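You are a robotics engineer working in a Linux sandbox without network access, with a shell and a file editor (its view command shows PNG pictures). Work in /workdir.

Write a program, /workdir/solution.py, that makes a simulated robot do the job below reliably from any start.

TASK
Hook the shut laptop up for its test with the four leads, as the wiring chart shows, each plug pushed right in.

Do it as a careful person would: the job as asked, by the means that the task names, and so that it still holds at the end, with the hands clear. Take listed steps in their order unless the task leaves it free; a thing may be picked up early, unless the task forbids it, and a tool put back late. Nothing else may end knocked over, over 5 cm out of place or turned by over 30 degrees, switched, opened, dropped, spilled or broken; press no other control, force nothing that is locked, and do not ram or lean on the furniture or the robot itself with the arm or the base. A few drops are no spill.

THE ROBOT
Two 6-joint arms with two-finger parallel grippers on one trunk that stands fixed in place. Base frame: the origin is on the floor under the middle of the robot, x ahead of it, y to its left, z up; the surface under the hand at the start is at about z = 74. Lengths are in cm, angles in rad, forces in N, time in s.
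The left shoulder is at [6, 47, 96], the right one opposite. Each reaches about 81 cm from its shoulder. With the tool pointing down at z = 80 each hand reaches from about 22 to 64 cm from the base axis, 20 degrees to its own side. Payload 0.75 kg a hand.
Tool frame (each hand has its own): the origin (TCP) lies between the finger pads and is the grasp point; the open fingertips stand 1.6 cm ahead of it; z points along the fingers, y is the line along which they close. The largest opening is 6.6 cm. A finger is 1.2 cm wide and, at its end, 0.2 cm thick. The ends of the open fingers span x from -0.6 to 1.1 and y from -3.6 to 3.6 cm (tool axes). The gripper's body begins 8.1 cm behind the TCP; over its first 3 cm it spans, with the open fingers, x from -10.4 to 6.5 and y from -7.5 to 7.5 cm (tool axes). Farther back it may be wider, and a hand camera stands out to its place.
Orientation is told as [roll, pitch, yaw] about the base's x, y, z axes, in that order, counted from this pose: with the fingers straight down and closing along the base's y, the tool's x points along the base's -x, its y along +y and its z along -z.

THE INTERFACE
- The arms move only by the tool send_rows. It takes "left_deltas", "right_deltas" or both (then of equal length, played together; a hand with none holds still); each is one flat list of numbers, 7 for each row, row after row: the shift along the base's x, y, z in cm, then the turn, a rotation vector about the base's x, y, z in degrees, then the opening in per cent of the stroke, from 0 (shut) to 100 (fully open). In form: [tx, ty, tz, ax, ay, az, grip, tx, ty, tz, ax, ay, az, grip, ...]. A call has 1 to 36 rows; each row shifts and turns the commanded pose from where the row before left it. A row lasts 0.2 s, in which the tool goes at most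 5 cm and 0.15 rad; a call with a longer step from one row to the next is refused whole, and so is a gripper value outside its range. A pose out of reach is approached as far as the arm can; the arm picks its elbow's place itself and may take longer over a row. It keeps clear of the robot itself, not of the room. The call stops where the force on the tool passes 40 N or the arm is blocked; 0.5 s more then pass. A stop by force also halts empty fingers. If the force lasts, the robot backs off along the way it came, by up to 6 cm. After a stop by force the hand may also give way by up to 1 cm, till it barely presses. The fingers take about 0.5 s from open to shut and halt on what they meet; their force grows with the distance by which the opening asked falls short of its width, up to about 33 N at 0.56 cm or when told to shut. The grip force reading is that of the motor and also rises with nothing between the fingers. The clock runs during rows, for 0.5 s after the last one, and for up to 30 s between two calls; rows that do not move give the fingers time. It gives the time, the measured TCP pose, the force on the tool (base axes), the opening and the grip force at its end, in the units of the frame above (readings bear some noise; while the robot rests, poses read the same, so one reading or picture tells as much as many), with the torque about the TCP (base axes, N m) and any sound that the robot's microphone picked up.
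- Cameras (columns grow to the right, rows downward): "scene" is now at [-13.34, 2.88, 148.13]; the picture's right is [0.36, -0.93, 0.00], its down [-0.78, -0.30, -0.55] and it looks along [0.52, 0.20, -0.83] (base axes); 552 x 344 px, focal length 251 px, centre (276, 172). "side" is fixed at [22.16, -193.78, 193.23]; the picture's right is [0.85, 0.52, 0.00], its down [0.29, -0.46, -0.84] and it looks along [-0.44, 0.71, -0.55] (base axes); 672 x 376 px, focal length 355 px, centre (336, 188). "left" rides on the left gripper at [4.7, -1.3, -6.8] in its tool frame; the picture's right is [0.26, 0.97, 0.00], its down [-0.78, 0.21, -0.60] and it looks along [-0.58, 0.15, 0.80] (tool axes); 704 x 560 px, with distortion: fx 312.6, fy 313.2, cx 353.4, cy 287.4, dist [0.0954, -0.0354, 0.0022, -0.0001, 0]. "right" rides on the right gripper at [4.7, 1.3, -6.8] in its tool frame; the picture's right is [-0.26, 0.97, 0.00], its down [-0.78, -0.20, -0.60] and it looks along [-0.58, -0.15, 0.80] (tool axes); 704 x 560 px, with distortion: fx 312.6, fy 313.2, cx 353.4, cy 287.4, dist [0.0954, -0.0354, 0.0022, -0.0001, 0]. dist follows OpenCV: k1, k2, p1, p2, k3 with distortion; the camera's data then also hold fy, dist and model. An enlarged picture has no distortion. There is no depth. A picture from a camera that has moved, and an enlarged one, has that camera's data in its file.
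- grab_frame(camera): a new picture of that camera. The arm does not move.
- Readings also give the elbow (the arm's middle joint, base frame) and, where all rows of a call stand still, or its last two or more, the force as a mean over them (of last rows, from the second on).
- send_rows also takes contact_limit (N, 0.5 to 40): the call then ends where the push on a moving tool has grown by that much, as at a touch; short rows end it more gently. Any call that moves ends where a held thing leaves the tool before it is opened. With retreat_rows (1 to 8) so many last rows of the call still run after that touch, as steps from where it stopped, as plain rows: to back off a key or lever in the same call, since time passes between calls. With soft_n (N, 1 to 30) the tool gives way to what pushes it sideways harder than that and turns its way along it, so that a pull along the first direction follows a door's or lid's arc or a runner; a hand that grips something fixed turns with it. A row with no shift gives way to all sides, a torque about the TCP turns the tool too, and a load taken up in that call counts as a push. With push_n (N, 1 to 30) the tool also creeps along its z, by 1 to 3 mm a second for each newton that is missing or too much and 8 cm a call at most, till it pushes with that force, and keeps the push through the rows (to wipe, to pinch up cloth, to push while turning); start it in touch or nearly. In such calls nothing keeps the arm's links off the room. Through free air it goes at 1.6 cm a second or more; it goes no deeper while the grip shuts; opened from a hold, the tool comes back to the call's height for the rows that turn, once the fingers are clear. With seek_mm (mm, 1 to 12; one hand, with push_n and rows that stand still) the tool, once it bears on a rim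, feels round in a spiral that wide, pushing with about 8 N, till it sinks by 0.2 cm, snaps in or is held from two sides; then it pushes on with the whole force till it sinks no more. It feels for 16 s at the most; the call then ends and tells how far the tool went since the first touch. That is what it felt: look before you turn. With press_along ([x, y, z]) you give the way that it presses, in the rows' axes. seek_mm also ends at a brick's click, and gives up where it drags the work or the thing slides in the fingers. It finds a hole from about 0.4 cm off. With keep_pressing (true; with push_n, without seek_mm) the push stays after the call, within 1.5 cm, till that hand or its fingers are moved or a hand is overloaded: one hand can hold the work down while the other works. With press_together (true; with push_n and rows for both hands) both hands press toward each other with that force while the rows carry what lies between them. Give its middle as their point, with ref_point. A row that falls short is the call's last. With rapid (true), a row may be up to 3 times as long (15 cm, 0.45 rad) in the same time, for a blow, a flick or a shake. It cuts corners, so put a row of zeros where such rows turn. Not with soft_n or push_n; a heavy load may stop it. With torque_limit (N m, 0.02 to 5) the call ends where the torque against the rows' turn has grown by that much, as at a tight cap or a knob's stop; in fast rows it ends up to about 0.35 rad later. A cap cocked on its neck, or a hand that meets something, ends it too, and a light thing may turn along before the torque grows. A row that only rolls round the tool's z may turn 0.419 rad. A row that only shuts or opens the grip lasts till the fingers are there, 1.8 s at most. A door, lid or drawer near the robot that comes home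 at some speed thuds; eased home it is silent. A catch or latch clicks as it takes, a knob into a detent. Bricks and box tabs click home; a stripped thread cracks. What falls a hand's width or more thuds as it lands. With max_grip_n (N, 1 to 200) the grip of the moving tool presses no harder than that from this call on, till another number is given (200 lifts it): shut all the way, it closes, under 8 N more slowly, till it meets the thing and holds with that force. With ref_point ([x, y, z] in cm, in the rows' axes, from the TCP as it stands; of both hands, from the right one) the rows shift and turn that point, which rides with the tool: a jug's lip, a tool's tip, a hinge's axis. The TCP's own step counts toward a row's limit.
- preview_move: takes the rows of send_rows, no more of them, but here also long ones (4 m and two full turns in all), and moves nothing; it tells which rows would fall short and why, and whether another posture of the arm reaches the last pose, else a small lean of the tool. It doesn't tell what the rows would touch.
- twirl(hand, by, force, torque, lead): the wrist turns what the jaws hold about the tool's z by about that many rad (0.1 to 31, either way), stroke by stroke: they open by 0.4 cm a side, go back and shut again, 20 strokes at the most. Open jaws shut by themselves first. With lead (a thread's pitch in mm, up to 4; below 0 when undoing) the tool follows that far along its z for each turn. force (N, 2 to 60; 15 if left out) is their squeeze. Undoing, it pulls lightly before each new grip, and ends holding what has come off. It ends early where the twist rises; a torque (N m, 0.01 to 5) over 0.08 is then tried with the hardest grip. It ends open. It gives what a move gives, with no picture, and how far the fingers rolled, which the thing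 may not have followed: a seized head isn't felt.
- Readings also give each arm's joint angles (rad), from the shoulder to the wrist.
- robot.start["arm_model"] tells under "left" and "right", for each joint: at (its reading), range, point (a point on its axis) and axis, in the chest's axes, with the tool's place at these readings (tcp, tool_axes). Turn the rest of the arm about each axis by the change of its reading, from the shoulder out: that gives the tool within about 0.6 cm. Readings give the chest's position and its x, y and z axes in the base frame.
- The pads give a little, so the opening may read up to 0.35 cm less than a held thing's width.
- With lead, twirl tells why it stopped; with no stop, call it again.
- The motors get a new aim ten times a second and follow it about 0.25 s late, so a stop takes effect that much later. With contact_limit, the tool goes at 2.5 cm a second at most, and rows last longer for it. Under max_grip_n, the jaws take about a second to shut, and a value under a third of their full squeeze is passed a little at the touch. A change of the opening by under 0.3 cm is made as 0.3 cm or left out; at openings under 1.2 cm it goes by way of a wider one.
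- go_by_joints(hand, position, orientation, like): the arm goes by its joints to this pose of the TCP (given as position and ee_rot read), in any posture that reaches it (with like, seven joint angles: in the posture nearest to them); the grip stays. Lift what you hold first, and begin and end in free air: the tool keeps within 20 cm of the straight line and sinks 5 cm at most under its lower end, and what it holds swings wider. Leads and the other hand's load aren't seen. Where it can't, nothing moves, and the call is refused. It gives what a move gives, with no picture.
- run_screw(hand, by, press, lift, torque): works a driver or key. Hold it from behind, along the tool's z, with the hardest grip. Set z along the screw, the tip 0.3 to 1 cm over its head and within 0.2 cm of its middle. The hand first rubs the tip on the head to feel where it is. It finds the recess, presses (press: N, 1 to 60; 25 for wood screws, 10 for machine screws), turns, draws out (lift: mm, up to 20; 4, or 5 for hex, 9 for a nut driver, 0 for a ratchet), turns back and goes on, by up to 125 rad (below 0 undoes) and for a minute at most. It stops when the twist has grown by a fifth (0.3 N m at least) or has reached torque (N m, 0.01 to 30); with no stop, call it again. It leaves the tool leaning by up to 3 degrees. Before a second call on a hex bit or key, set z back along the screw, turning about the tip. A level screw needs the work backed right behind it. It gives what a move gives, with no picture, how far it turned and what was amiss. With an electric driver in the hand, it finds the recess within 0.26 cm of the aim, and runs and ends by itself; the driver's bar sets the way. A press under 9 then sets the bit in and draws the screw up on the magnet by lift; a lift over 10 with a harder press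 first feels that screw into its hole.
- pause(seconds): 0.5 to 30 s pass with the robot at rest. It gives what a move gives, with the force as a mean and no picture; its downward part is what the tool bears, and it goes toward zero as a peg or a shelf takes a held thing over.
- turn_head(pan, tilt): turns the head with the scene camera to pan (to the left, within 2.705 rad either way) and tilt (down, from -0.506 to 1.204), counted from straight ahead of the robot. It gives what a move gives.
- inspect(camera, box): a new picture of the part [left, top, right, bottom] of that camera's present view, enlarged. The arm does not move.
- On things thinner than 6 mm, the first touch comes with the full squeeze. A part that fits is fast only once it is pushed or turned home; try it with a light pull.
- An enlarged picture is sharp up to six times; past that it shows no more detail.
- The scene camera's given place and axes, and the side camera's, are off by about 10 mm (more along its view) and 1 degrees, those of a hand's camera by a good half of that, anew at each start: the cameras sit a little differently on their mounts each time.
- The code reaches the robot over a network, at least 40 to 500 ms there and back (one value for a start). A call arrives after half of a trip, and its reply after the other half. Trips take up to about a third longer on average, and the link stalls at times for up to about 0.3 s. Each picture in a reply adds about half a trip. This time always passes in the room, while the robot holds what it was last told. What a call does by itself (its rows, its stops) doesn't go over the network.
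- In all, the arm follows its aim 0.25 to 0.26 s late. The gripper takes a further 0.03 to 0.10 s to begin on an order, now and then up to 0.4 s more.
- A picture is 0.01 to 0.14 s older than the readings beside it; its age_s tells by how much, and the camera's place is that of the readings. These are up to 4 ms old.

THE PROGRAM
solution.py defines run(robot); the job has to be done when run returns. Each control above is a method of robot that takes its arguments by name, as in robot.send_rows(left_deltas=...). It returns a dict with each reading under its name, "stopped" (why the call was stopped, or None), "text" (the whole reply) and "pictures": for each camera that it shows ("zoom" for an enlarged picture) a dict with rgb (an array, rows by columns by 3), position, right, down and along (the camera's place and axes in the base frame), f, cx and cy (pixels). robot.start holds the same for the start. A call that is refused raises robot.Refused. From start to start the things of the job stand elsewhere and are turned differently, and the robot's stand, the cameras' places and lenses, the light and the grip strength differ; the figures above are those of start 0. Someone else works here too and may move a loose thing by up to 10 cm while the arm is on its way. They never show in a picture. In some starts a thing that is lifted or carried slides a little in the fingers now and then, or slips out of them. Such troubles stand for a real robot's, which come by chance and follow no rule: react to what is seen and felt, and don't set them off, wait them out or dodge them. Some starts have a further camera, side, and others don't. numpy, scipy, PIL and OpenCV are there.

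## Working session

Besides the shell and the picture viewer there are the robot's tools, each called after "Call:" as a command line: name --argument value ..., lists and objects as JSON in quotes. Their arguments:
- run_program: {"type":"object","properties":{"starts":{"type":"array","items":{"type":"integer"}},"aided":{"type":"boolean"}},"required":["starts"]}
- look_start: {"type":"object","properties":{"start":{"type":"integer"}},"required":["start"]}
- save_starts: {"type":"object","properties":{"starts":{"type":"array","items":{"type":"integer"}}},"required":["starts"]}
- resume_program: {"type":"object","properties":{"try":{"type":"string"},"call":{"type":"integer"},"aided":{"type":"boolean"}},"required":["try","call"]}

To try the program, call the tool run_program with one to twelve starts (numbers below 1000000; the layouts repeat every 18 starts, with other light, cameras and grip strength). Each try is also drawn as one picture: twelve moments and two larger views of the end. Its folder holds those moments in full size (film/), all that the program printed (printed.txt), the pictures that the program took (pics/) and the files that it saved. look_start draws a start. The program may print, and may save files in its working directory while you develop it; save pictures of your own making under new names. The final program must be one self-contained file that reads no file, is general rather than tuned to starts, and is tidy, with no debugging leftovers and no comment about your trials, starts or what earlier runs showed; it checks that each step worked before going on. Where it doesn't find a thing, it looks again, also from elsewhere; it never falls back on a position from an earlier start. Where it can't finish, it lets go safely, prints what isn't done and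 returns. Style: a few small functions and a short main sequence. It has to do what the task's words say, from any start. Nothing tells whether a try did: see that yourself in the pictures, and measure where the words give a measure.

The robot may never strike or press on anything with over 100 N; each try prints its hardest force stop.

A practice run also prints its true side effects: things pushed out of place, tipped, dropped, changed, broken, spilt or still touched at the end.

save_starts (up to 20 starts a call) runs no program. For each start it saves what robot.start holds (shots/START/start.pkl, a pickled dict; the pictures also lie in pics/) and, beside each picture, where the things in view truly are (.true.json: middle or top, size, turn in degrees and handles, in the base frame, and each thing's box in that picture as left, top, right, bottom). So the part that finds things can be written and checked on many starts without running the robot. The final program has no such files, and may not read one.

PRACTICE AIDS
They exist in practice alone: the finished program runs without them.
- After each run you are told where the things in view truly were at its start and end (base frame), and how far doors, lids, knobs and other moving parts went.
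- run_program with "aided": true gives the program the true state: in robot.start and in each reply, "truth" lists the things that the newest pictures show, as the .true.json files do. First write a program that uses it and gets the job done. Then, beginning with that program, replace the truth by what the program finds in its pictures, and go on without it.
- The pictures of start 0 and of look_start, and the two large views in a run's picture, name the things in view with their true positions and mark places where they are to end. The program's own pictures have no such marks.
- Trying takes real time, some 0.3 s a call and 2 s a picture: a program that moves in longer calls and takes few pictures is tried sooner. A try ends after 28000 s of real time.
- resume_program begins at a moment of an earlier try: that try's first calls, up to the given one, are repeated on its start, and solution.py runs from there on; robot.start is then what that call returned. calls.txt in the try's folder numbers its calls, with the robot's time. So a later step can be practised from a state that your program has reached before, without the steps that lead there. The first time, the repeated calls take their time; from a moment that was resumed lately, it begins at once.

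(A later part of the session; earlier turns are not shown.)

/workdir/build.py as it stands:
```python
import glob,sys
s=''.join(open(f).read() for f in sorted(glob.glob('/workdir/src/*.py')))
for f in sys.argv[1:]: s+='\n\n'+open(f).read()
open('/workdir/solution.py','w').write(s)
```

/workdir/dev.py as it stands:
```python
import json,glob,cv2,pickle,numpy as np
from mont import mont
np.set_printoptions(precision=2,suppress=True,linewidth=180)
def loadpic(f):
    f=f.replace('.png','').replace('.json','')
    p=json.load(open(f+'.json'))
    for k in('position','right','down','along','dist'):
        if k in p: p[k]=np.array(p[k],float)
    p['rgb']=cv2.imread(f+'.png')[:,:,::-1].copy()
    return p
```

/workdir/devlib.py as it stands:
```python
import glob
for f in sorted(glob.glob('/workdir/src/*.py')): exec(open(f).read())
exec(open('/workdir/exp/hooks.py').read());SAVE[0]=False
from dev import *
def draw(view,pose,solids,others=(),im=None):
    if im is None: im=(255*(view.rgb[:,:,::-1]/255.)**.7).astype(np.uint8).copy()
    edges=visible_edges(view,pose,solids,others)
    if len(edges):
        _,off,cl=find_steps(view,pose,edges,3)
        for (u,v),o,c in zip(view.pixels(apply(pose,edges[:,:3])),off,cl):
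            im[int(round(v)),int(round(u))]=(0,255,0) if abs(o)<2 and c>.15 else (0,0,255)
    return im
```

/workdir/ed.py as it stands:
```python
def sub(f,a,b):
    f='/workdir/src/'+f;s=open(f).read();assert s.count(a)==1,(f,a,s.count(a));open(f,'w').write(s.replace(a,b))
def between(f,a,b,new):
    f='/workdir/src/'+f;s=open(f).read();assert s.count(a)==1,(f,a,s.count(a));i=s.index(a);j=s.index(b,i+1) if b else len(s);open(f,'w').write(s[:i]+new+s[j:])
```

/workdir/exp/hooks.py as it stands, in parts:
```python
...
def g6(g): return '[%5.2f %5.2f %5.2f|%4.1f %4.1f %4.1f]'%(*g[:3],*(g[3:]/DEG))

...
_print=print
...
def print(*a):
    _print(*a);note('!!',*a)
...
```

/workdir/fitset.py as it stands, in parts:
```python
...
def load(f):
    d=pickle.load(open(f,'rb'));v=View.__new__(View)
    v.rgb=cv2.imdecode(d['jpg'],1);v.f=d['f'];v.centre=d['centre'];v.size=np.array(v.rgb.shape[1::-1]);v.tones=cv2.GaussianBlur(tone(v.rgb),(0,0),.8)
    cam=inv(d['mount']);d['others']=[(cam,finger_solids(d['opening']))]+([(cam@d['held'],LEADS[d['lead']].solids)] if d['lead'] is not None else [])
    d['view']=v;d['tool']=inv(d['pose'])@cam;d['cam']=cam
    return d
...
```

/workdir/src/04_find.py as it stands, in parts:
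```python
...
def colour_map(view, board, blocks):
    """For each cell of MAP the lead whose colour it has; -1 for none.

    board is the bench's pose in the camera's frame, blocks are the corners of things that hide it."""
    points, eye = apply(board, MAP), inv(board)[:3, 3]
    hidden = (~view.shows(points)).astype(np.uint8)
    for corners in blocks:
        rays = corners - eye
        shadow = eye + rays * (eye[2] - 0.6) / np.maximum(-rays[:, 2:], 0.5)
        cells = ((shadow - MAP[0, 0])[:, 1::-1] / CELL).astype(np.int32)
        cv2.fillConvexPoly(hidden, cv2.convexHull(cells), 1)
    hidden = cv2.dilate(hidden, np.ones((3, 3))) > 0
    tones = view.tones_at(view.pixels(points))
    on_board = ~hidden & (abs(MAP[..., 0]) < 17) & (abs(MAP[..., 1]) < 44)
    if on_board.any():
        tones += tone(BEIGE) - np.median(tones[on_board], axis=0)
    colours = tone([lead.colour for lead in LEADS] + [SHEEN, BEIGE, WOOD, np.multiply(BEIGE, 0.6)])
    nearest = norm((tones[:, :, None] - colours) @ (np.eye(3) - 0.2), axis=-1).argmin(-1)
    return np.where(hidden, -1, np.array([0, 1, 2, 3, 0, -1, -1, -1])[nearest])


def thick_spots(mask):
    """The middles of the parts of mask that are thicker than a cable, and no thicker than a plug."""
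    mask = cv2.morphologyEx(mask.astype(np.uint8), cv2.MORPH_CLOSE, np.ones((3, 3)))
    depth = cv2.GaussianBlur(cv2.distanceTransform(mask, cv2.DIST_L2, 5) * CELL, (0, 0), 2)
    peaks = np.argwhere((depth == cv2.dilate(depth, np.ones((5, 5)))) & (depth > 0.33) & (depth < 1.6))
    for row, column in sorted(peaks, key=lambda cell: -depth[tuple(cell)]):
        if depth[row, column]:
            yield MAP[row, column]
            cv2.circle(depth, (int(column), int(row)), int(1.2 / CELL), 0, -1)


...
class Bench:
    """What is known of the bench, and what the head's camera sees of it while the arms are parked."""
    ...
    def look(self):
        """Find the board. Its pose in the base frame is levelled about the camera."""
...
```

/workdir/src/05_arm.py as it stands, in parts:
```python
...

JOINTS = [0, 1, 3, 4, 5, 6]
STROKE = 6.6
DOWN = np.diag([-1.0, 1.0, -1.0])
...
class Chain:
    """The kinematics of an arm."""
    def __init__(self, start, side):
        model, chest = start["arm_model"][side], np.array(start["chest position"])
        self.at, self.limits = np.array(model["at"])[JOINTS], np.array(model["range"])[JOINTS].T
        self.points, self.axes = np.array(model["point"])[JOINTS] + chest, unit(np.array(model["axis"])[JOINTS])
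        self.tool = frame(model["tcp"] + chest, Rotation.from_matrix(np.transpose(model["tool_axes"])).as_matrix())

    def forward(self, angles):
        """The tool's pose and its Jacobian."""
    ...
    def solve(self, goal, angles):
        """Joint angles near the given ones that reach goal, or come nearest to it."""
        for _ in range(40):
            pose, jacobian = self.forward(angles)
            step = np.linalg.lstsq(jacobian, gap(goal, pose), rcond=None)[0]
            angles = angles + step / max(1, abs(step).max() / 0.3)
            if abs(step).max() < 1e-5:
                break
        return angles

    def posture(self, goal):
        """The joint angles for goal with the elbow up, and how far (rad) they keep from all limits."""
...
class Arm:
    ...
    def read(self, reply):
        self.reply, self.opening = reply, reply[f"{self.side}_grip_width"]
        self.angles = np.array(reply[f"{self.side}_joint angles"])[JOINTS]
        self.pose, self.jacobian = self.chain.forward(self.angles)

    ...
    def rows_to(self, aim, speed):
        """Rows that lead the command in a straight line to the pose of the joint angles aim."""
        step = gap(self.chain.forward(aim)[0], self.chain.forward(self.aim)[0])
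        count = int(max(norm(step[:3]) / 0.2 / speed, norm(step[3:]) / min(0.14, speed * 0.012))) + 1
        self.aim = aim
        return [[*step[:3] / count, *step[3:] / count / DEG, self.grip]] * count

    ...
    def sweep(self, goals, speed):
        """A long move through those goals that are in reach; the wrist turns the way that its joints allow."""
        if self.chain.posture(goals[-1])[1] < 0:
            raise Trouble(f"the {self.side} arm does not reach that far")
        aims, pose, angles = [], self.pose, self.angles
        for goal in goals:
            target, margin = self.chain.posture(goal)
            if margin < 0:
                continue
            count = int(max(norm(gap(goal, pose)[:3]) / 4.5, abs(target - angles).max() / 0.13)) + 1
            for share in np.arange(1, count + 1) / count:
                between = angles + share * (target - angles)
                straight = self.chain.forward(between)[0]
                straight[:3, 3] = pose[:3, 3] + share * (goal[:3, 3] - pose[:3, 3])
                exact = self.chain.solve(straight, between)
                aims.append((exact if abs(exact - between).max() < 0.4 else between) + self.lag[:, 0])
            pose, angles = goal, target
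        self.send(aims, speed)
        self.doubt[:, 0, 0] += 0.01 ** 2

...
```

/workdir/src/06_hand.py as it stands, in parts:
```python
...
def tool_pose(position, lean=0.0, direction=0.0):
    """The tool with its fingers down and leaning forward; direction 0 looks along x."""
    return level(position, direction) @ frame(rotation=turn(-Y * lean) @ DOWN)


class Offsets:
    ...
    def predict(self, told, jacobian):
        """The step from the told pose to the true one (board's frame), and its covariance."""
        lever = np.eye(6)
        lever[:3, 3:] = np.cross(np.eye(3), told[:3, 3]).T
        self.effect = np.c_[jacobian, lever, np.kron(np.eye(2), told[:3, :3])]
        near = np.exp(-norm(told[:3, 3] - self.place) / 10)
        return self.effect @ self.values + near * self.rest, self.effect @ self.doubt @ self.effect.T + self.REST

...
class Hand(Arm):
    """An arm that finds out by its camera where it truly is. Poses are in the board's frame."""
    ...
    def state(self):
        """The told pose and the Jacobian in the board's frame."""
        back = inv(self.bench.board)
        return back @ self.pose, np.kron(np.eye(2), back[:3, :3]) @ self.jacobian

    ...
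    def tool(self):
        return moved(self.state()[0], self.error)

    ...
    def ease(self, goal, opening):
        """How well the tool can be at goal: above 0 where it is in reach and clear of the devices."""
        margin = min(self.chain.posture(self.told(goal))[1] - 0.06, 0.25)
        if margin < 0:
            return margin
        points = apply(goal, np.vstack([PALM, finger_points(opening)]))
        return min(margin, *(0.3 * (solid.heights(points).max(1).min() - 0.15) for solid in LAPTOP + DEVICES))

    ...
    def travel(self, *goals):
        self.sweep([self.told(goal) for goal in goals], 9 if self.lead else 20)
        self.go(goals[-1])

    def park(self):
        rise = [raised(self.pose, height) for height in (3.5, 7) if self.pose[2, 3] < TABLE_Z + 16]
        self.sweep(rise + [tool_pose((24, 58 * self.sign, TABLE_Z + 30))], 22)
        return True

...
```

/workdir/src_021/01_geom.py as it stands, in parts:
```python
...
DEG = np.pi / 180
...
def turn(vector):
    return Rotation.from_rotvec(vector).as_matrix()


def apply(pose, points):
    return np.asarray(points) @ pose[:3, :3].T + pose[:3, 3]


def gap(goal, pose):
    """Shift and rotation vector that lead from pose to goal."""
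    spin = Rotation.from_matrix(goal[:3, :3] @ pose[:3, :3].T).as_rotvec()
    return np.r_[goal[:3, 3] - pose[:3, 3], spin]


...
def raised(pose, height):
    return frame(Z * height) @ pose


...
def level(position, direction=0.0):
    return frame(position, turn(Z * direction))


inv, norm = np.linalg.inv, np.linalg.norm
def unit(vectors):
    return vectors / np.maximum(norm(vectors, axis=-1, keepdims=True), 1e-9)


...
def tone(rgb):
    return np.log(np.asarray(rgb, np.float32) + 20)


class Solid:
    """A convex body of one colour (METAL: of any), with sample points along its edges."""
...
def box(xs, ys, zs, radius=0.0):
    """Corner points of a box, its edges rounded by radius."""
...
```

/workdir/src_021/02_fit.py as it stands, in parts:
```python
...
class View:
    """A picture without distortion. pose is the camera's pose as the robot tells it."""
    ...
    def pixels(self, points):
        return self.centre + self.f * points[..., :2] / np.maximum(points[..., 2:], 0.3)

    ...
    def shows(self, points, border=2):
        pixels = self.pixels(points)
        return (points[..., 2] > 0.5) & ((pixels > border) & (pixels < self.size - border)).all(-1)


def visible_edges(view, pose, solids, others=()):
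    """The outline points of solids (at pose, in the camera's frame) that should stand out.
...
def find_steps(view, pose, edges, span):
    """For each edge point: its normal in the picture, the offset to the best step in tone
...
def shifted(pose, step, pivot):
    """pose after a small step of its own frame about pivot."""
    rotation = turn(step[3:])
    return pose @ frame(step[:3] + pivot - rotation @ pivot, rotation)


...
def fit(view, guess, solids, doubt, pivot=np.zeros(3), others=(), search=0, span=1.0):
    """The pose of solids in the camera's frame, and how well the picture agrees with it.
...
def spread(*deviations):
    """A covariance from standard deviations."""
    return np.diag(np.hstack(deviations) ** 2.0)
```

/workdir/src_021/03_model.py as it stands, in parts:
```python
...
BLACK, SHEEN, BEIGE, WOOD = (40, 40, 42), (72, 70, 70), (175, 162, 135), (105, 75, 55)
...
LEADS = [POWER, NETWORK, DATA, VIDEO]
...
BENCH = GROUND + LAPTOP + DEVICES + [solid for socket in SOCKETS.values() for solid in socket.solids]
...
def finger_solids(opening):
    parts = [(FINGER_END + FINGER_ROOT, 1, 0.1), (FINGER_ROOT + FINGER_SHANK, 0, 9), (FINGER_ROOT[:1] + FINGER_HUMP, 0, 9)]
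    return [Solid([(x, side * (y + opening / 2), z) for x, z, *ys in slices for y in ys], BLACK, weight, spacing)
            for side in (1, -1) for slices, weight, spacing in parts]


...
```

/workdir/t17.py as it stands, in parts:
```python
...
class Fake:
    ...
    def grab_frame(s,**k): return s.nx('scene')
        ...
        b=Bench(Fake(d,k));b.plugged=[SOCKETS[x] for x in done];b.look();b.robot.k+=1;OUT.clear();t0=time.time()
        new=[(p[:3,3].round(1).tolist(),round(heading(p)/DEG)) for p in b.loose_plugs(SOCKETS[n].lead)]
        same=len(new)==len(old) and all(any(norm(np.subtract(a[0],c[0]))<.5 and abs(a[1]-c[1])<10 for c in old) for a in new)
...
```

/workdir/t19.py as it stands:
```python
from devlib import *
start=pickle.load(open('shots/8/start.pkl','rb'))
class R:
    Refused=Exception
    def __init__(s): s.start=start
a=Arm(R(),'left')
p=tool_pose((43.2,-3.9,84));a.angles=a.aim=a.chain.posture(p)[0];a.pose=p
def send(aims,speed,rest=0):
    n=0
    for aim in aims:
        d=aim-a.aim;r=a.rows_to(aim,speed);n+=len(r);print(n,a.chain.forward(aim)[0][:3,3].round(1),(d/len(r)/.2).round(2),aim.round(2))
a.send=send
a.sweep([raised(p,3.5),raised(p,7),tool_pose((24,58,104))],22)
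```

View /workdir/v/a.png

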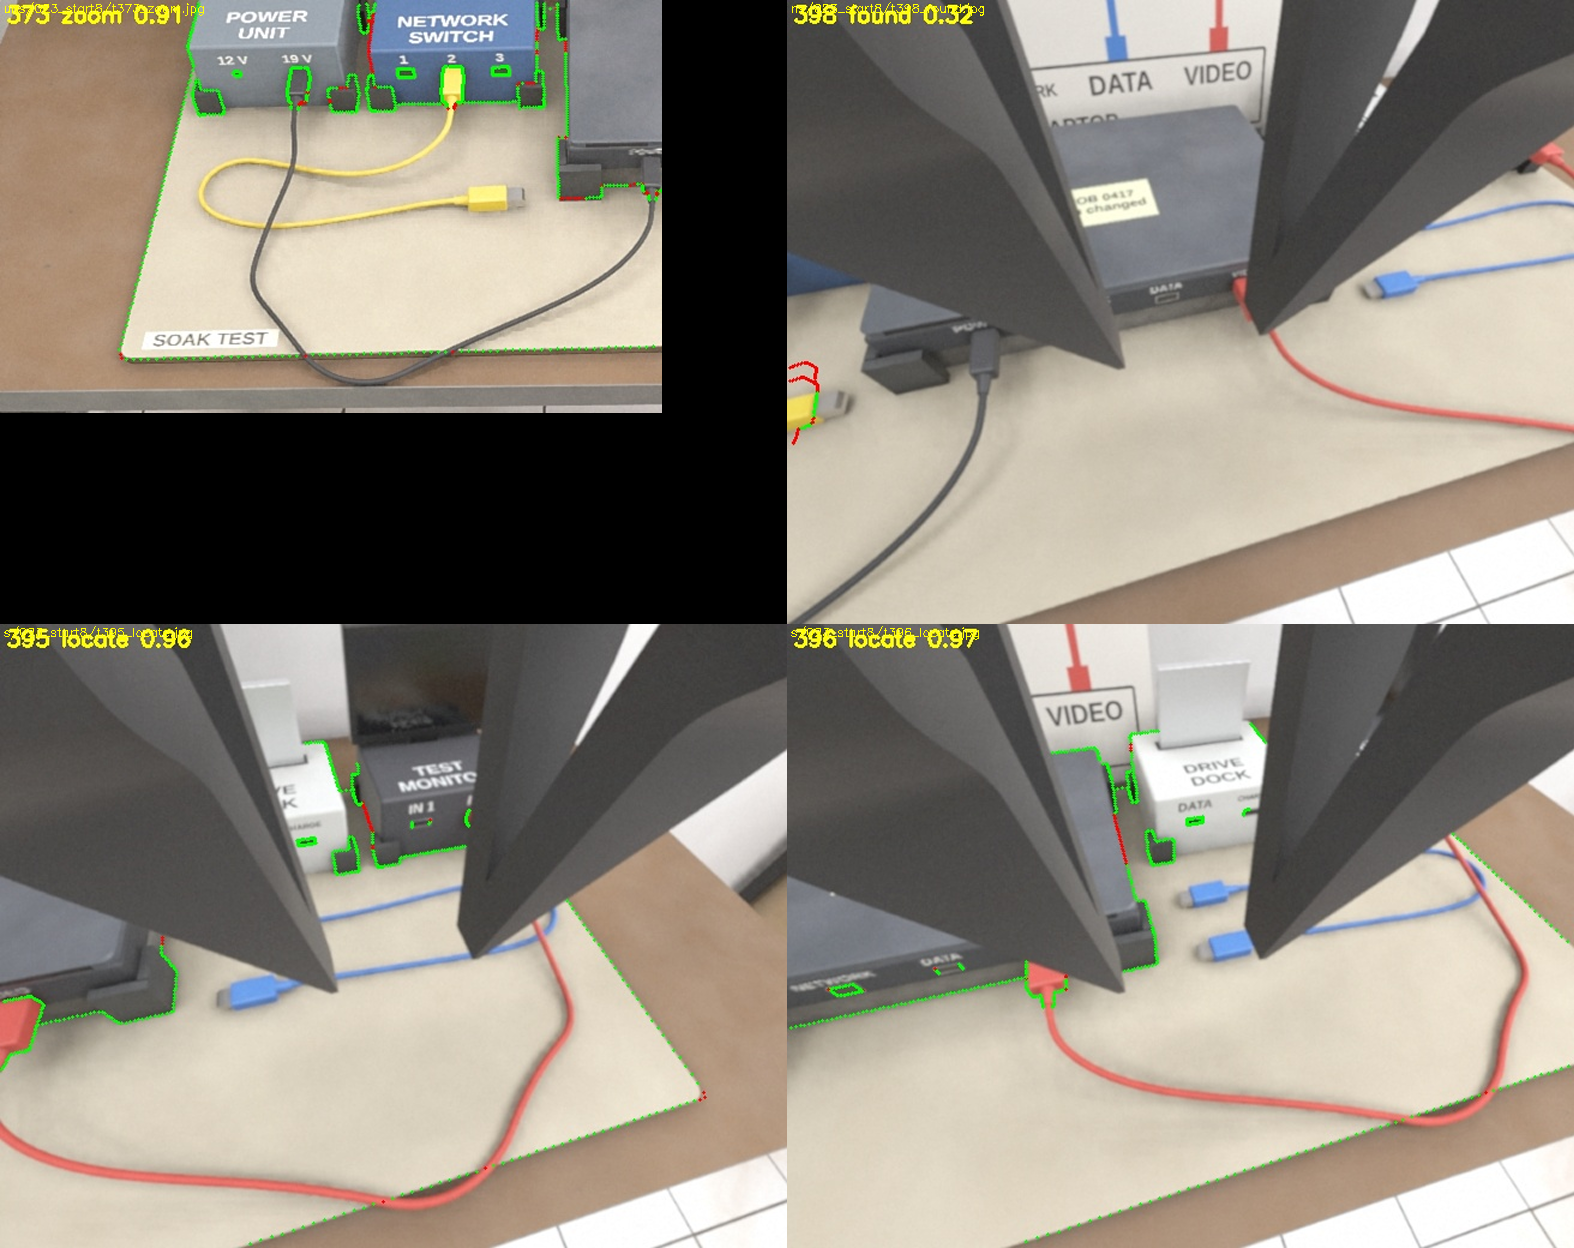

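```bash
cd /workdir && cat > e1.py <<'EOF'
from ed import *
between('05_arm.py','''        aims, pose, angles = [], self.pose, self.angles''','''        self.doubt[:, 0, 0] += 0.01 ** 2''','''        path, pose = [self.angles], self.pose
        for goal in goals:
            start, (target, margin) = path[-1], self.chain.posture(goal)
            if margin < 0:
                continue
            count = int(max(norm(gap(goal, pose)[:3]) / 4.5, abs(target - start).max() / 0.13)) + 1
            for share in np.arange(1, count) / count:
                between = self.chain.forward(start + share * (target - start))[0]
                between[:3, 3] = pose[:3, 3] + share * (goal[:3, 3] - pose[:3, 3])
                angles = self.chain.solve(between, path[-1])
                if abs(angles - path[-1]).max() < 0.6:
                    path.append(angles)
            path.append(target)
            pose = goal
        self.send([angles + self.lag[:, 0] for angles in path[1:]], speed)
''')
sub('05_arm.py','''        count = int(max(norm(step[:3]) / 0.2 / speed, norm(step[3:]) / min(0.14, speed * 0.012))) + 1
''','''        swing = max(norm(step[3:]), *abs(aim - self.aim)[:3])
        count = int(max(norm(step[:3]) / 0.2 / speed, swing / min(0.14, speed * 0.012))) + 1
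''')
between('04_find.py','''    colours = tone([lead.colour''','''def thick_spots''','''    vivid = tone([lead.colour for lead in LEADS])
    pale = (vivid[1:] + tone(BEIGE)) / 2 + 0.05
    colours = np.vstack([vivid, tone(SHEEN), pale, tone([BEIGE, WOOD, np.multiply(BEIGE, 0.6)])])
    nearest = norm((tones[:, :, None] - colours) @ (np.eye(3) - 0.2), axis=-1).argmin(-1)
    return np.where(hidden | (nearest >= 2 * len(LEADS)), -1, nearest % len(LEADS))


''')
EOF
python3 e1.py; python3 t19.py | awk 'NR%3==1'; sed -i 's/b.loose_plugs(SOCKETS\[n\].lead)/b.loose_plugs(SOCKETS[n].lead,b.survey())/; s/low=\[o for o in OUT if .*/low=[o for o in OUT if (float(o[:4])<.8 or float(o[5:9])<.7) and float(o[:4])>.45]/; $d' t17.py; export OMP_NUM_THREADS=1; (timeout 570 python3 -u t17.py runs/023_start{2,5,6,7,8} > o1.txt 2>&1 & timeout 570 python3 -u t17.py runs/021_start{1,10,12,14} runs/020_start{0,3,10,11} > o2.txt 2>&1; wait); cat o1.txt o2.txt | cut -c1-220
```

```text
2 [42.  -0.  85.2] [-0.06  0.16 -0.46 -0.    0.3  -0.06] [ 0.92  1.37 -0.1   0.    1.87  0.92]
10 [38.4 11.6 89. ] [-0.08  0.15 -0.51  0.    0.36 -0.08] [ 0.83  1.71 -1.02  0.    2.45  0.83]
15 [34.8 23.2 92.7] [-0.27  0.01 -0.63  0.    0.61 -0.27] [ 0.69  1.77 -1.46  0.    2.83  0.69]
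18 [31.2 34.8 96.5] [-0.48 -0.21 -0.35 -0.05  0.55 -0.53] [ 0.45  1.69 -1.73 -0.01  3.18  0.44]
23 [ 27.6  46.4 100.2] [-0.41 -0.15 -0.02  0.    0.17 -0.41] [ 0.03  1.52 -1.82  0.    3.43  0.03]
55 [ 24.  58. 104.] [-0.03 -0.34  0.69 -0.   -0.35 -0.03] [-0.55 -0.49  2.1  -0.    1.53 -0.55]
023_start8 387 PORT 2 2.1s ('OLD', [([0.6, 18.5, 0.7], -92)], 'NEW', [([-4.6, 18.5, 0.6], -89), ([0.6, 18.6, 0.6], -91)]) []
023_start8 450 laptop NETWORK 2.1s ('OLD', [], 'NEW', [([-4.5, 18.5, 0.6], -86)]) []
023_start8 662 DATA 1.9s ('OLD', [([0.7, -18.5, 0.5], 89), ([-4.3, -18.5, 0.5], 89)], 'NEW', []) []
023_start8 668 laptop DATA 1.9s ('OLD', [([-4.2, -18.3, 0.5], 76)], 'NEW', []) []
023_start8 674 laptop NETWORK 2.1s ('OLD', [], 'NEW', [([-4.5, 18.5, 0.6], -86)]) []
```

```bash
cd /workdir && cat > e1.py <<'EOF'
from ed import *
sub('05_arm.py','''            angles = angles + step / max(1, abs(step).max() / 0.3)
''','''            angles = angles + step / max(1, abs(step).max() / 0.3)
            angles[ELBOW] = max(angles[ELBOW], 0.02)
''')
sub('05_arm.py','''JOINTS = [0, 1, 3, 4, 5, 6]
''','''JOINTS, ELBOW = [0, 1, 3, 4, 5, 6], 2
''')
EOF
python3 e1.py; python3 t19.py | awk 'NR%2==1'
cat > t20.py <<'EOF'
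from devlib import *
import sys,os,re
def cases():
  for d in sorted(glob.glob('runs/02[0-3]_start*')):
    st=int(d.split('start')[1]);start=pickle.load(open(f'shots/{st}/start.pkl','rb'))
    l=open(d+'/log.txt').readline();v=[float(x) for x in re.findall(r'-?\d+\.?\d*(?:e-?\d+)?',l[4:])]
    board=level(v[:3],v[3])
    P={int(f.split('_')[0]):f.split('_')[1][:-4] for f in os.listdir(d+'/pics') if f.endswith('.png')}
    for side in('left','right'):
        k=[k for k in sorted(P) if k and P[k]==side and P.get(k+1)=='zoom' and P.get(k+2)==side][0]
        class R:
            Refused=Exception
        R.start=start;b=Bench(R);b.board=board;h=Hand(R,side,b)
        view=View(loadpic('%s/pics/%03d_%s'%(d,k+2,side)))
        h.pose=view.pose@inv(h.seats[0]);h.angles=h.chain.posture(h.pose)[0];h.jacobian=h.chain.forward(h.angles)[1];h.opening=3.96
        backdrop = [(np.eye(4), [Solid(box((-99, 99), (-99, 99), (30, 31)), BEIGE, 0, 200)])]
        seen = fit(view, inv(h.seats[0]), finger_solids(3.96), spread([0.5] * 3, [0.005] * 3), h.seats[0][:3, 3], backdrop, 4)
        h.mount=inv(seen.pose)
        yield d[5:]+side[0],view,inv(h.mount)@inv(h.tool),h.offsets.predict(*h.state())[1],h.tool[:3,3],inv(h.mount),gap(h.mount,h.seats[0]),seen.match
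if __name__=='__main__':
    C=list(cases());pickle.dump(C,open('/tmp/first.pkl','wb'))
    for c in C: _print(c[0],g6(c[6]),'%.2f'%c[7],np.sqrt(np.diag(c[3])).round(2))
EOF
sed -i 's/_print(/print(/' t20.py; OMP_NUM_THREADS=1 python3 t20.py | cut -c1-110 | awk 'NR%1==0' | cut -c1-70
```

```text
2 [39.4  3.3 78.6] [-0.06  0.32 -0.16  0.    0.52 -0.06] [0.92 1.43 0.02 0.   1.96 0.92]
11 [30.6 18.2 74.3] [-0.05  0.13  0.    0.    0.36 -0.05] [0.86 1.77 0.02 0.   2.75 0.86]
15 [30.  22.7 73.7] [-0.1   0.27  0.    0.03  0.37 -0.07] [0.79 1.96 0.02 0.02 3.07 0.8 ]
37 [ 24.  58. 104.] [-0.34 -0.69  0.55  0.   -0.45 -0.34] [-0.55 -0.49  2.1  -0.    1.53 -0.55]Traceback (most recent call last):
  File "/workdir/t20.py", line 21, in <module>
    C=list(cases());pickle.dump(C,open('/tmp/first.pkl','wb'))
  File "/workdir/t20.py", line 10, in cases
    k=[k for k in sorted(P) if k and P[k]==side and P.get(k+1)=='zoom' and P.get(k+2)==side][0]
      ~~~~~~~~~~~~~~~~~~~~~~~~~~~~~~~~~~~~~~~~~~~~~~~~~~~~~~~~~~~~~~~~~~~~~~~~~~~~~~~~~~~~~~^^^
IndexError: list index out of range
```

```bash
cd /workdir && cat > t21.py <<'EOF'
from devlib import *
start=pickle.load(open('shots/8/start.pkl','rb'))
c=Chain(start,'left')
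for e in (-.1,0,.03,.1,.2,.3,.5): print(e,np.linalg.det(c.forward(np.array([0,.5,e,0,1.4,0]))[1]).round(0))
for p in((43.2,-3.9,84),(43.2,-3,84),(42.2,-2,84),(42.2,0.3,84)): print(c.posture(tool_pose(p)))
EOF
python3 t21.py; grep -n "locate\|board" runs/020_start0/log.txt | head -3;  for d in runs/02[0-3]_start*; do echo $d $(ls $d/pics/*.png | sed 's/.*pics.//; s/.png//' | sed -n 5,12p); done | head -30
```

```text
-0.1 -8251.0
0 -5983.0
0.03 -5192.0
0.1 -3164.0
0.2 145.0
0.3 3866.0
0.5 12146.0
(array([0.94, 1.3 , 0.09, 0.  , 1.75, 0.94]), -1.0)
(array([0.93, 1.3 , 0.1 , 0.  , 1.75, 0.93]), -1.0)
(array([0.93, 1.28, 0.12, 0.  , 1.74, 0.93]), -1.0)
(array([0.91, 1.06, 0.55, 0.  , 1.52, 0.91]), np.float64(0.15835356910811438))
1:[1] board [42.43  9.72 75.69] 0.0051130377344571895
2:[3]    locate 0.93 sd 2.60 jump [ 1.66  0.03  1.00| 1.6  0.6  2.8]
3:[5]    locate 0.95 sd 2.70 jump [ 0.93  0.54  1.03| 1.7 -1.9  3.0]
runs/020_start0 005_scene 009_left 010_zoom 011_left 016_right 017_zoom 018_right 022_scene
runs/020_start10 005_scene 009_left 010_zoom 011_left 017_right 018_zoom 019_right 023_scene
runs/020_start11 005_scene 009_left 010_zoom 011_left 016_right 017_zoom 019_right 023_scene
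runs/020_start3 005_scene 009_left 010_zoom 011_left 017_right 018_zoom 019_right 023_scene
runs/021_start1 005_scene 009_left 010_zoom 011_left 016_right 018_zoom 019_right 023_scene
runs/021_start10 005_scene 009_left 010_zoom 011_left 017_right 018_zoom 019_right 023_scene
runs/021_start12 005_scene 009_left 010_zoom 011_left 017_right 018_zoom 019_right 023_scene
runs/021_start14 005_scene 009_left 010_zoom 011_left 017_right 018_zoom 019_right 023_scene
runs/021_start2 005_scene 009_left 010_zoom 011_left 017_right 018_zoom 019_right 023_scene
runs/021_start8 005_scene 009_left 010_zoom 011_left 017_right 018_zoom 019_right 023_scene
runs/022_start13 005_scene 009_left 010_zoom 011_left 017_right 018_zoom 019_right 023_scene
runs/022_start4 005_scene 009_left 010_zoom 011_left 017_right 018_zoom 019_right 023_scene
runs/023_start2 005_scene 009_left 010_zoom 011_left 017_right 018_zoom 019_right 023_scene
runs/023_start4 005_scene 009_left 010_zoom 011_left 017_right 018_zoom 019_right 024_scene
runs/023_start5 005_scene 009_left 010_zoom 011_left 017_right 018_zoom 019_right 023_scene
runs/023_start6 005_scene 009_left 010_zoom 011_left 017_right 018_zoom 019_right 023_scene
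runs/023_start7 005_scene 009_left 010_zoom 011_left 017_right 018_zoom 019_right 023_scene
runs/023_start8 005_scene 009_left 010_zoom 011_left 017_scene 021_left 022_zoom 023_left
```

```bash
cd /workdir && cat > e1.py <<'EOF'
from ed import *
sub('05_arm.py','''            angles[ELBOW] = max(angles[ELBOW], 0.02)
''','''            angles[ELBOW] = max(angles[ELBOW], STRETCHED)
''')
sub('05_arm.py','''JOINTS, ELBOW = [0, 1, 3, 4, 5, 6], 2
''','''JOINTS = [0, 1, 3, 4, 5, 6]
ELBOW, STRETCHED = 2, 0.25
''')
sub('05_arm.py','''        self.points, self.axes =''','''        self.limits[0, ELBOW] = STRETCHED
        self.points, self.axes =''')
EOF
python3 e1.py; sed -i 's/43.2,-3.9,84/42.2,-.5,84/' t19.py; python3 t19.py | awk 'NR%2==1'
python3 - <<'EOF'
s=open('/workdir/t20.py').read()
s=s.replace("k=[k for k in sorted(P) if k and P[k]==side and P.get(k+1)=='zoom' and P.get(k+2)==side][0]","k=[k for k in sorted(P) if k and P[k]==side][1]-2")
open('/workdir/t20.py','w').write(s)
EOF
OMP_NUM_THREADS=1 python3 t20.py | cut -c1-70
```

```text
4 [41.   3.4 85.3] [-0.03 -0.36  0.64 -0.   -0.28 -0.03] [0.89 0.85 0.92 0.   1.37 0.89]
8 [38.6 11.2 88. ] [-0.08 -0.36  0.53 -0.   -0.16 -0.08] [0.83 0.53 1.41 0.   1.2  0.83]
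12 [36.1 19.  90.7] [-0.11 -0.31  0.37 -0.   -0.06 -0.11] [0.75 0.28 1.73 0.   1.14 0.75]
14 [33.7 26.8 93.3] [-0.32 -0.6   0.54 -0.    0.05 -0.32] [0.63 0.03 1.96 0.   1.14 0.63]
16 [31.3 34.6 96. ] [-0.48 -0.56  0.35 -0.    0.2  -0.48] [ 0.46 -0.19  2.13  0.    1.21  0.45]
19 [28.9 42.4 98.7] [-0.35 -0.22  0.07 -0.    0.15 -0.35] [ 0.2  -0.39  2.21  0.    1.32  0.2 ]
23 [ 26.4  50.2 101.3] [-0.47 -0.11 -0.04 -0.    0.14 -0.47] [-0.16 -0.5   2.2  -0.    1.44 -0.16]
27 [ 24.  58. 104.] [-0.49  0.05 -0.14 -0.    0.1  -0.49] [-0.55 -0.49  2.1  -0.    1.53 -0.55]
020_start0l [-0.25  0.02 -0.10|-0.0  0.1  0.0] 0.90 [1.52 1.55 1.43 0.
020_start0r [ 0.08  0.22 -0.45| 0.1 -0.0 -0.1] 0.92 [1.6  1.56 1.52 0.
020_start10l [ 0.25 -0.39  0.09| 0.3 -0.0 -0.2] 0.91 [1.59 1.59 1.53 0
020_start10r [ 0.17  0.08  0.18|-0.3 -0.0  0.2] 0.89 [1.57 1.58 1.51 0
020_start11l [ 0.36 -0.47  0.04|-0.2  0.0  0.2] 0.96 [1.59 1.56 1.5  0
020_start11r [-0.42  0.49  0.25| 0.1  0.0 -0.2] 0.93 [1.54 1.56 1.45 0
020_start3l [ 0.39 -0.19  0.18|-0.1 -0.0  0.1] 0.87 [1.55 1.55 1.45 0.
020_start3r [-0.07 -0.43  0.58| 0.2  0.1 -0.1] 0.90 [1.62 1.57 1.54 0.
021_start1l [-0.50 -0.24  0.67| 0.1  0.0 -0.1] 0.96 [1.57 1.56 1.48 0.
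021_start1r [-0.62 -1.00  0.31|-0.0 -0.1  0.1] 0.94 [1.54 1.56 1.45 0.
021_start10l [ 0.25 -0.39  0.09| 0.3 -0.0 -0.2] 0.91 [1.59 1.59 1.53 0
021_start10r [ 0.17  0.08  0.18|-0.3  0.0  0.2] 0.87 [1.57 1.58 1.51 0
021_start12l [-0.08  0.33  0.60| 0.3 -0.0 -0.3] 0.93 [1.61 1.57 1.54 0
021_start12r [-1.27 -0.43  0.95| 0.1 -0.1  0.1] 0.95 [1.55 1.55 1.45 0
021_start14l [ 0.78 -0.09  0.21|-0.1 -0.1  0.0] 0.87 [1.59 1.58 1.52 0
021_start14r [ 0.38  0.25  0.16|-0.1  0.1  0.1] 0.95 [1.57 1.58 1.5  0
021_start2l [-0.14  0.28  0.75| 0.1 -0.1 -0.2] 0.89 [1.53 1.56 1.44 0.
021_start2r [ 0.30 -0.10 -0.17|-0.3 -0.0  0.3] 0.92 [1.58 1.56 1.49 0.
021_start8l [-0.93  0.74  0.31| 0.2 -0.0 -0.4] 0.96 [1.6  1.58 1.54 0.
021_start8r [-0.40  0.11  1.43| 0.1  0.0 -0.1] 0.92 [1.56 1.57 1.48 0.
022_start13l [-0.02  0.74  0.01|-0.1 -0.0  0.0] 0.89 [1.57 1.57 1.49 0
022_start13r [-0.60 -0.04  0.43|-0.1  0.0  0.2] 0.91 [1.58 1.57 1.51 0
022_start4l [ 0.50  0.19 -0.41| 0.0 -0.1 -0.1] 0.93 [1.56 1.56 1.47 0.
022_start4r [-0.69 -0.30  0.52|-0.1  0.1  0.1] 0.93 [1.55 1.56 1.47 0.
023_start2l [-0.14  0.28  0.76| 0.1 -0.1 -0.1] 0.87 [1.53 1.56 1.44 0.
023_start2r [ 0.30 -0.10 -0.16|-0.3 -0.0  0.3] 0.92 [1.58 1.56 1.49 0.
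023_start4l [ 0.50  0.19 -0.41| 0.0 -0.1 -0.1] 0.91 [1.56 1.56 1.47 0.
023_start4r [-0.69 -0.30  0.52|-0.1  0.1  0.1] 0.93 [1.55 1.56 1.47 0.
023_start5l [-0.43  0.40 -0.08|-0.1 -0.1  0.1] 0.86 [1.58 1.56 1.5  0.
023_start5r [-0.10 -0.24 -0.20| 0.3  0.0 -0.2] 0.95 [1.55 1.56 1.46 0.
023_start6l [-0.58  0.35  0.07|-0.2 -0.0  0.0] 0.89 [1.54 1.56 1.46 0.
023_start6r [ 0.45 -0.05  0.36|-0.3 -0.0  0.2] 0.89 [1.57 1.57 1.49 0.
023_start7l [-0.56 -0.13 -0.00| 0.1  0.0 -0.0] 0.86 [1.54 1.56 1.45 0.
023_start7r [ 0.50  0.39 -0.10| 0.1 -0.0 -0.2] 0.90 [1.59 1.57 1.51 0.
023_start8l [-0.93  0.74  0.31| 0.2 -0.0 -0.4] 0.97 [1.6  1.58 1.54 0.
023_start8r [-0.40  0.11  1.44| 0.1  0.0 -0.1] 0.91 [1.56 1.56 1.48 0.
```

```bash
cd /workdir && cat > t22.py <<'EOF'
from devlib import *
import sys
C=pickle.load(open('/tmp/first.pkl','rb'));seen=set();out=[]
for name,view,guess,doubt,pivot,camera,_,_ in C:
    if name[4:] in seen: continue
    seen.add(name[4:]);others=[(camera,finger_solids(3.96))];rng=np.random.default_rng(1);best=None
    for i in range(12):
        g=guess if i==0 else shifted(guess,rng.multivariate_normal(np.zeros(6),doubt*.5),pivot)
        s=fit(view,g,BENCH,doubt,pivot,others,5)
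        if best is None or s.match>best.match: best=s
        if best.match>.9: break
    d=inv(guess)@best.pose;st=np.r_[apply(d,pivot)-pivot,Rotation.from_matrix(d[:3,:3]).as_rotvec()]
    print(name,i,'%.2f'%best.match,g6(st),'chi %.1f'%(st@inv(doubt)@st))
    out.append((name,view,best.pose,doubt,pivot,others))
print(np.sqrt(np.diag(doubt))[3:]/DEG)
pickle.dump(out,open('/tmp/first2.pkl','wb'))
EOF
OMP_NUM_THREADS=1 python3 t22.py
```

```text
020_start0l 0 0.93 [-1.59  0.08 -1.13|-1.5 -0.6 -2.8] chi 4.6
020_start0r 0 0.95 [-0.90 -0.55 -1.06|-1.7  1.9 -3.1] chi 3.1
020_start10l 0 0.92 [-2.78 -0.80 -1.81| 2.0 -2.2  1.2] chi 10.2
020_start10r 1 0.95 [-2.70 -0.59 -1.65|-3.6 -2.0  1.7] chi 10.0
020_start11l 0 0.96 [ 1.17  0.18 -2.31|-0.5 -2.7 -1.6] chi 4.7
020_start11r 0 0.96 [ 1.14  0.28 -2.00| 1.0  2.9 -1.4] chi 6.3
020_start3l 0 0.98 [-2.08  0.30 -0.03| 1.3  1.3  2.1] chi 2.9
020_start3r 0 0.95 [-1.79 -1.10 -0.08| 0.2  4.5  2.3] chi 6.5
021_start1l 0 0.95 [-0.31 -0.22 -2.24| 1.7 -1.7 -4.3] chi 6.1
021_start1r 0 0.98 [-0.29 -1.19 -2.12|-1.4  2.3 -2.3] chi 4.0
021_start12l 0 0.91 [-1.63 -0.15 -2.69| 0.2 -1.0  2.6] chi 6.6
021_start12r 0 0.96 [-1.06 -0.13 -2.53|-2.2 -0.6  4.2] chi 6.7
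021_start14l 0 0.96 [-0.84 -0.45 -0.60|-1.4  3.8 -1.8] chi 5.3
021_start14r 0 0.95 [-0.90 -0.85 -0.89|-1.0 -2.5  1.3] chi 3.6
021_start2l 0 0.95 [-1.11  0.41 -1.68|-1.2 -0.3 -0.3] chi 2.9
021_start2r 1 0.93 [-1.01  1.02 -2.03| 0.7 -0.1  2.4] chi 4.0
021_start8l 0 0.97 [-1.58 -0.53 -1.15|-1.5  0.2 -0.2] chi 2.2
021_start8r 7 0.94 [-1.24 -0.99 -1.34|-2.6  2.1 -1.3] chi 3.3
022_start13l 0 0.98 [-0.42 -0.04 -2.12|-1.4  0.9  2.4] chi 3.6
022_start13r 0 0.96 [-0.43 -0.24 -2.02| 2.8  3.7 -5.1] chi 9.9
022_start4l 3 0.99 [-2.27  1.04 -1.00| 0.9 -0.6  4.3] chi 8.1
022_start4r 3 0.95 [-2.49  1.37 -0.83| 0.9 -0.8  4.2] chi 7.4
023_start5l 0 0.96 [ 0.78  0.31 -1.50| 0.1  2.2  3.3] chi 4.1
023_start5r 0 0.96 [ 0.52 -0.34 -1.40| 1.0  1.1  0.7] chi 2.4
023_start6l 0 0.99 [-2.12 -0.07  0.72|-1.7  1.7  3.3] chi 4.2
023_start6r 0 0.90 [-1.96 -0.14  0.54|-0.8 -0.6  1.0] chi 2.6
023_start7l 0 0.97 [-1.38  0.70  0.14| 0.5 -1.5  0.3] chi 2.8
023_start7r 0 0.94 [-1.11  0.33 -0.41|-0.5  0.8  1.0] chi 0.8
[2.11 2.24 2.48]
```

```bash
cd /workdir && cat > t23.py <<'EOF'
from devlib import *
import sys
C=pickle.load(open('/tmp/first2.pkl','rb'))
old=rough_steps
def make(count,seeds,shares,blurs,per):
  def rough_steps(view, guess, edges, doubt, pivot, blur, keep=6):
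    random = np.random.default_rng(0)
    weight = edges[:, 9] / apply(guess, edges[:, :3])[:, 2]
    edges = edges[random.choice(len(edges), 200, p=weight / weight.sum())]
    wanted = find_steps(view, guess, edges, 1)[0][:, :, None] * unit(edges[:, None, 6:9])
    def merit(steps, blur):
        slopes = np.stack(np.gradient(cv2.GaussianBlur(view.tones, (0, 0), blur), axis=(1, 0)), -2) * blur
        points = apply(guess, pivot + steps[:, None, :3] + (edges[:, :3] - pivot) @ turn(steps[:, 3:]).transpose(0, 2, 1))
        u, v = np.clip(view.pixels(points), 0, view.size - 1).astype(int).transpose(2, 0, 1)
        return (np.tanh(np.einsum("nkij,kij->nk", slopes[v, u], wanted) / 0.25) * view.shows(points)).sum(1)
    steps = random.multivariate_normal(np.zeros(6), doubt, count)
    steps = steps[np.argsort(-merit(steps, blur*blurs[0]))[:seeds]]
    for share,b in zip(shares,blurs[1:]):
        tries = steps[:, None] + share * random.multivariate_normal(np.zeros(6), doubt, (seeds, per))
        tries[:,0]=steps
        m = merit(tries.reshape(-1, 6), blur*b).reshape(seeds, per)
        steps = tries[np.arange(seeds), m.argmax(1)]
    return steps[np.argsort(-m.max(1))[:keep]]
  return rough_steps
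V={'old':old,'a':make(3000,30,(.3,.15,.08),(2,1.5,1,.7),60),'b':make(3000,30,(.4,.25,.15,.08),(3,2,1.5,1,.7),50),'c':make(3000,60,(.3,.2,.1,.05),(2,1.5,1,.7,.5),30)}
for n in sys.argv[1:]:
    rough_steps=V[n];rng=np.random.default_rng(5);ok=0;N=0;t0=time.time();bad=[]
    for name,view,true,doubt,pivot,others in C:
        for i in range(3):
            g=shifted(true,rng.multivariate_normal(np.zeros(6),doubt),pivot)
            s=fit(view,g,BENCH,doubt,pivot,others,5);N+=1
            e=norm(gap(inv(s.pose),inv(true))[:3])
            if e<.3: ok+=1
            else: bad.append('%.2f'%s.match)
    print(n,ok,N,'%.2fs'%((time.time()-t0)/N),sorted(bad)[::-1][:12])
EOF
export OMP_NUM_THREADS=1; (python3 t23.py old a > o1.txt 2>&1 & python3 t23.py b c > o2.txt 2>&1; wait); cat o1.txt o2.txt
```

```text
old 68 84 0.42s ['0.75', '0.73', '0.70', '0.66', '0.63', '0.61', '0.58', '0.53', '0.51', '0.51', '0.50', '0.50']
a 68 84 0.42s ['0.75', '0.73', '0.70', '0.66', '0.63', '0.61', '0.58', '0.53', '0.51', '0.51', '0.50', '0.50']
b 68 84 0.40s ['0.75', '0.73', '0.70', '0.66', '0.63', '0.61', '0.58', '0.53', '0.51', '0.51', '0.50', '0.50']
c 68 84 0.41s ['0.75', '0.73', '0.70', '0.66', '0.63', '0.61', '0.58', '0.53', '0.51', '0.51', '0.50', '0.50']
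```

```bash
cd /workdir && sed -i 's/    rough_steps=V\[n\];/    import devlib;devlib.rough_steps=V[n];/' t23.py; export OMP_NUM_THREADS=1; (python3 t23.py a > o1.txt 2>&1 & python3 t23.py b c > o2.txt 2>&1; wait); cat o1.txt o2.txt
```

```text
a 66 84 0.48s ['0.76', '0.64', '0.61', '0.58', '0.57', '0.55', '0.55', '0.52', '0.52', '0.52', '0.51', '0.51']
b 59 84 0.54s ['0.64', '0.63', '0.62', '0.61', '0.58', '0.57', '0.57', '0.54', '0.52', '0.52', '0.51', '0.50']
c 65 84 0.53s ['0.79', '0.70', '0.64', '0.61', '0.61', '0.60', '0.59', '0.59', '0.56', '0.55', '0.55', '0.49']
```

```bash
cd /workdir && cat > t24.py <<'EOF'
from devlib import *
import sys,devlib
C=pickle.load(open('/tmp/first2.pkl','rb'))
G={}
def make(count,seeds,shares,blurs,per,alledges=True,power=1):
  def rough_steps(view, guess, edges, doubt, pivot, blur, keep=6):
    random = np.random.default_rng(0)
    if alledges: edges=visible_edges(view,guess,BENCH)
    weight = (edges[:, 9] / apply(guess, edges[:, :3])[:, 2])**power
    edges = edges[random.choice(len(edges), 250, p=weight / weight.sum())]
    wanted = find_steps(view, guess, edges, 1)[0][:, :, None] * unit(edges[:, None, 6:9])
    free=np.ones(view.tones.shape[:2],np.float32)
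    for place,group in G['others']:
        for s in group: cv2.fillConvexPoly(free,cv2.convexHull(view.pixels(apply(place,s.corners)).astype(np.int32)),0)
    free=cv2.erode(free,np.ones((7,7)))
    G['free']=free
    sl=np.stack(np.gradient(view.tones, axis=(1, 0)), -2)*free[:,:,None,None]
    def merit(steps, blur):
        slopes = cv2.GaussianBlur(sl.reshape(*free.shape,6), (0, 0), blur).reshape(sl.shape) * blur
        points = apply(guess, pivot + steps[:, None, :3] + (edges[:, :3] - pivot) @ turn(steps[:, 3:]).transpose(0, 2, 1))
        u, v = np.clip(view.pixels(points), 0, view.size - 1).astype(int).transpose(2, 0, 1)
        return (np.tanh(np.einsum("nkij,kij->nk", slopes[v, u], wanted) / 0.25) * view.shows(points)).sum(1)
    steps = random.multivariate_normal(np.zeros(6), doubt, count)
    steps = steps[np.argsort(-merit(steps, blur*blurs[0]))[:seeds]]
    if not shares: return steps
    for share,b in zip(shares,blurs[1:]):
        tries = steps[:, None] + share * random.multivariate_normal(np.zeros(6), doubt, (seeds, per))
        tries[:,0]=steps
        m = merit(tries.reshape(-1, 6), blur*b).reshape(seeds, per)
        steps = tries[np.arange(seeds), m.argmax(1)]
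    return steps[np.argsort(-m.max(1))[:keep]]
  return rough_steps
V={'m':make(6000,6,(),(1,),0,False),'ma':make(6000,6,(),(1,),0),'ma2':make(6000,6,(),(2,),0),'a':make(3000,30,(.3,.15,.08),(2,1.5,1,.7),60),'a0':make(3000,30,(.3,.15,.08),(2,1.5,1,.7),60,False),'ap':make(3000,30,(.3,.15,.08),(2,1.5,1,.7),60,True,.5)}
for n in sys.argv[1:]:
    devlib.rough_steps=V[n];rng=np.random.default_rng(5);ok=0;N=0;t0=time.time();bad=[]
    for name,view,true,doubt,pivot,others in C:
        G['others']=others
        for i in range(3):
            g=shifted(true,rng.multivariate_normal(np.zeros(6),doubt),pivot)
            s=fit(view,g,BENCH,doubt,pivot,others,5);N+=1
            e=norm(gap(inv(s.pose),inv(true))[:3])
            if e<.3: ok+=1
            else: bad.append('%.2f'%s.match)
    print(n,ok,N,'%.2fs'%((time.time()-t0)/N),sorted(bad)[::-1][:12])
EOF
export OMP_NUM_THREADS=1; (python3 t24.py m ma ma2 > o1.txt 2>&1 & python3 t24.py a a0 ap > o2.txt 2>&1; wait); cat o1.txt o2.txt
```

```text
m 67 84 0.42s ['0.75', '0.73', '0.70', '0.63', '0.61', '0.58', '0.57', '0.56', '0.55', '0.53', '0.51', '0.50']
ma 65 84 0.48s ['0.80', '0.75', '0.70', '0.65', '0.64', '0.63', '0.54', '0.51', '0.51', '0.50', '0.50', '0.49']
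ma2 40 84 0.50s ['0.68', '0.68', '0.65', '0.65', '0.64', '0.63', '0.63', '0.62', '0.62', '0.62', '0.61', '0.60']
a 61 84 0.58s ['0.70', '0.64', '0.64', '0.63', '0.57', '0.55', '0.55', '0.52', '0.51', '0.50', '0.50', '0.49']
a0 66 84 0.58s ['0.70', '0.64', '0.63', '0.61', '0.57', '0.57', '0.57', '0.56', '0.54', '0.53', '0.52', '0.50']
ap 68 84 0.60s ['0.63', '0.59', '0.58', '0.54', '0.52', '0.51', '0.50', '0.49', '0.49', '0.49', '0.48', '0.48']
```

```bash
cd /workdir && cat > exp/e8.py <<'EOF'

def run(robot):
    bench = Bench(robot)
    hands = [Hand(robot, side, bench) for side in ("left", "right")]
    for h in hands: h.park()
    bench.look()
    out=[]
    for h in hands:
        for tag,(x,y,z,lean,grip) in dict(c1=(-12,27,9,-20,60),c2=(-12,27,9,-20,35),c3=(-12,10,9,-30,60),c4=(-12,27,9,-20,85),v1=(-9,16,18,15,100),v2=(-14,16,14,25,100),v3=(-9,16,18,15,0),v4=(-12,22,22,20,100)).items():
            place=tool_pose((x,y*h.sign,z),lean*DEG);e=h.ease(place,STROKE)
            if e<.03: print(h.side,tag,e);continue
            h.grip=grip
            h.travel(*([raised(place,8)] if tag=='c1' else []),place)
            p=robot.grab_frame(camera=h.side)["pictures"][h.side];view=View(p);h.pose=view.pose@inv(h.seats[0])
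            out.append(dict(side=h.side,tag=tag,pic=p,seat=h.seats[0],opening=h.opening,tool=h.tool,doubt=h.offsets.predict(*h.state())[1]))
        h.park()
    pickle.dump(out,open('cal.pkl','wb'))
EOF
python3 build.py exp/hooks.py exp/e8.py
```

```text
(no output)
```

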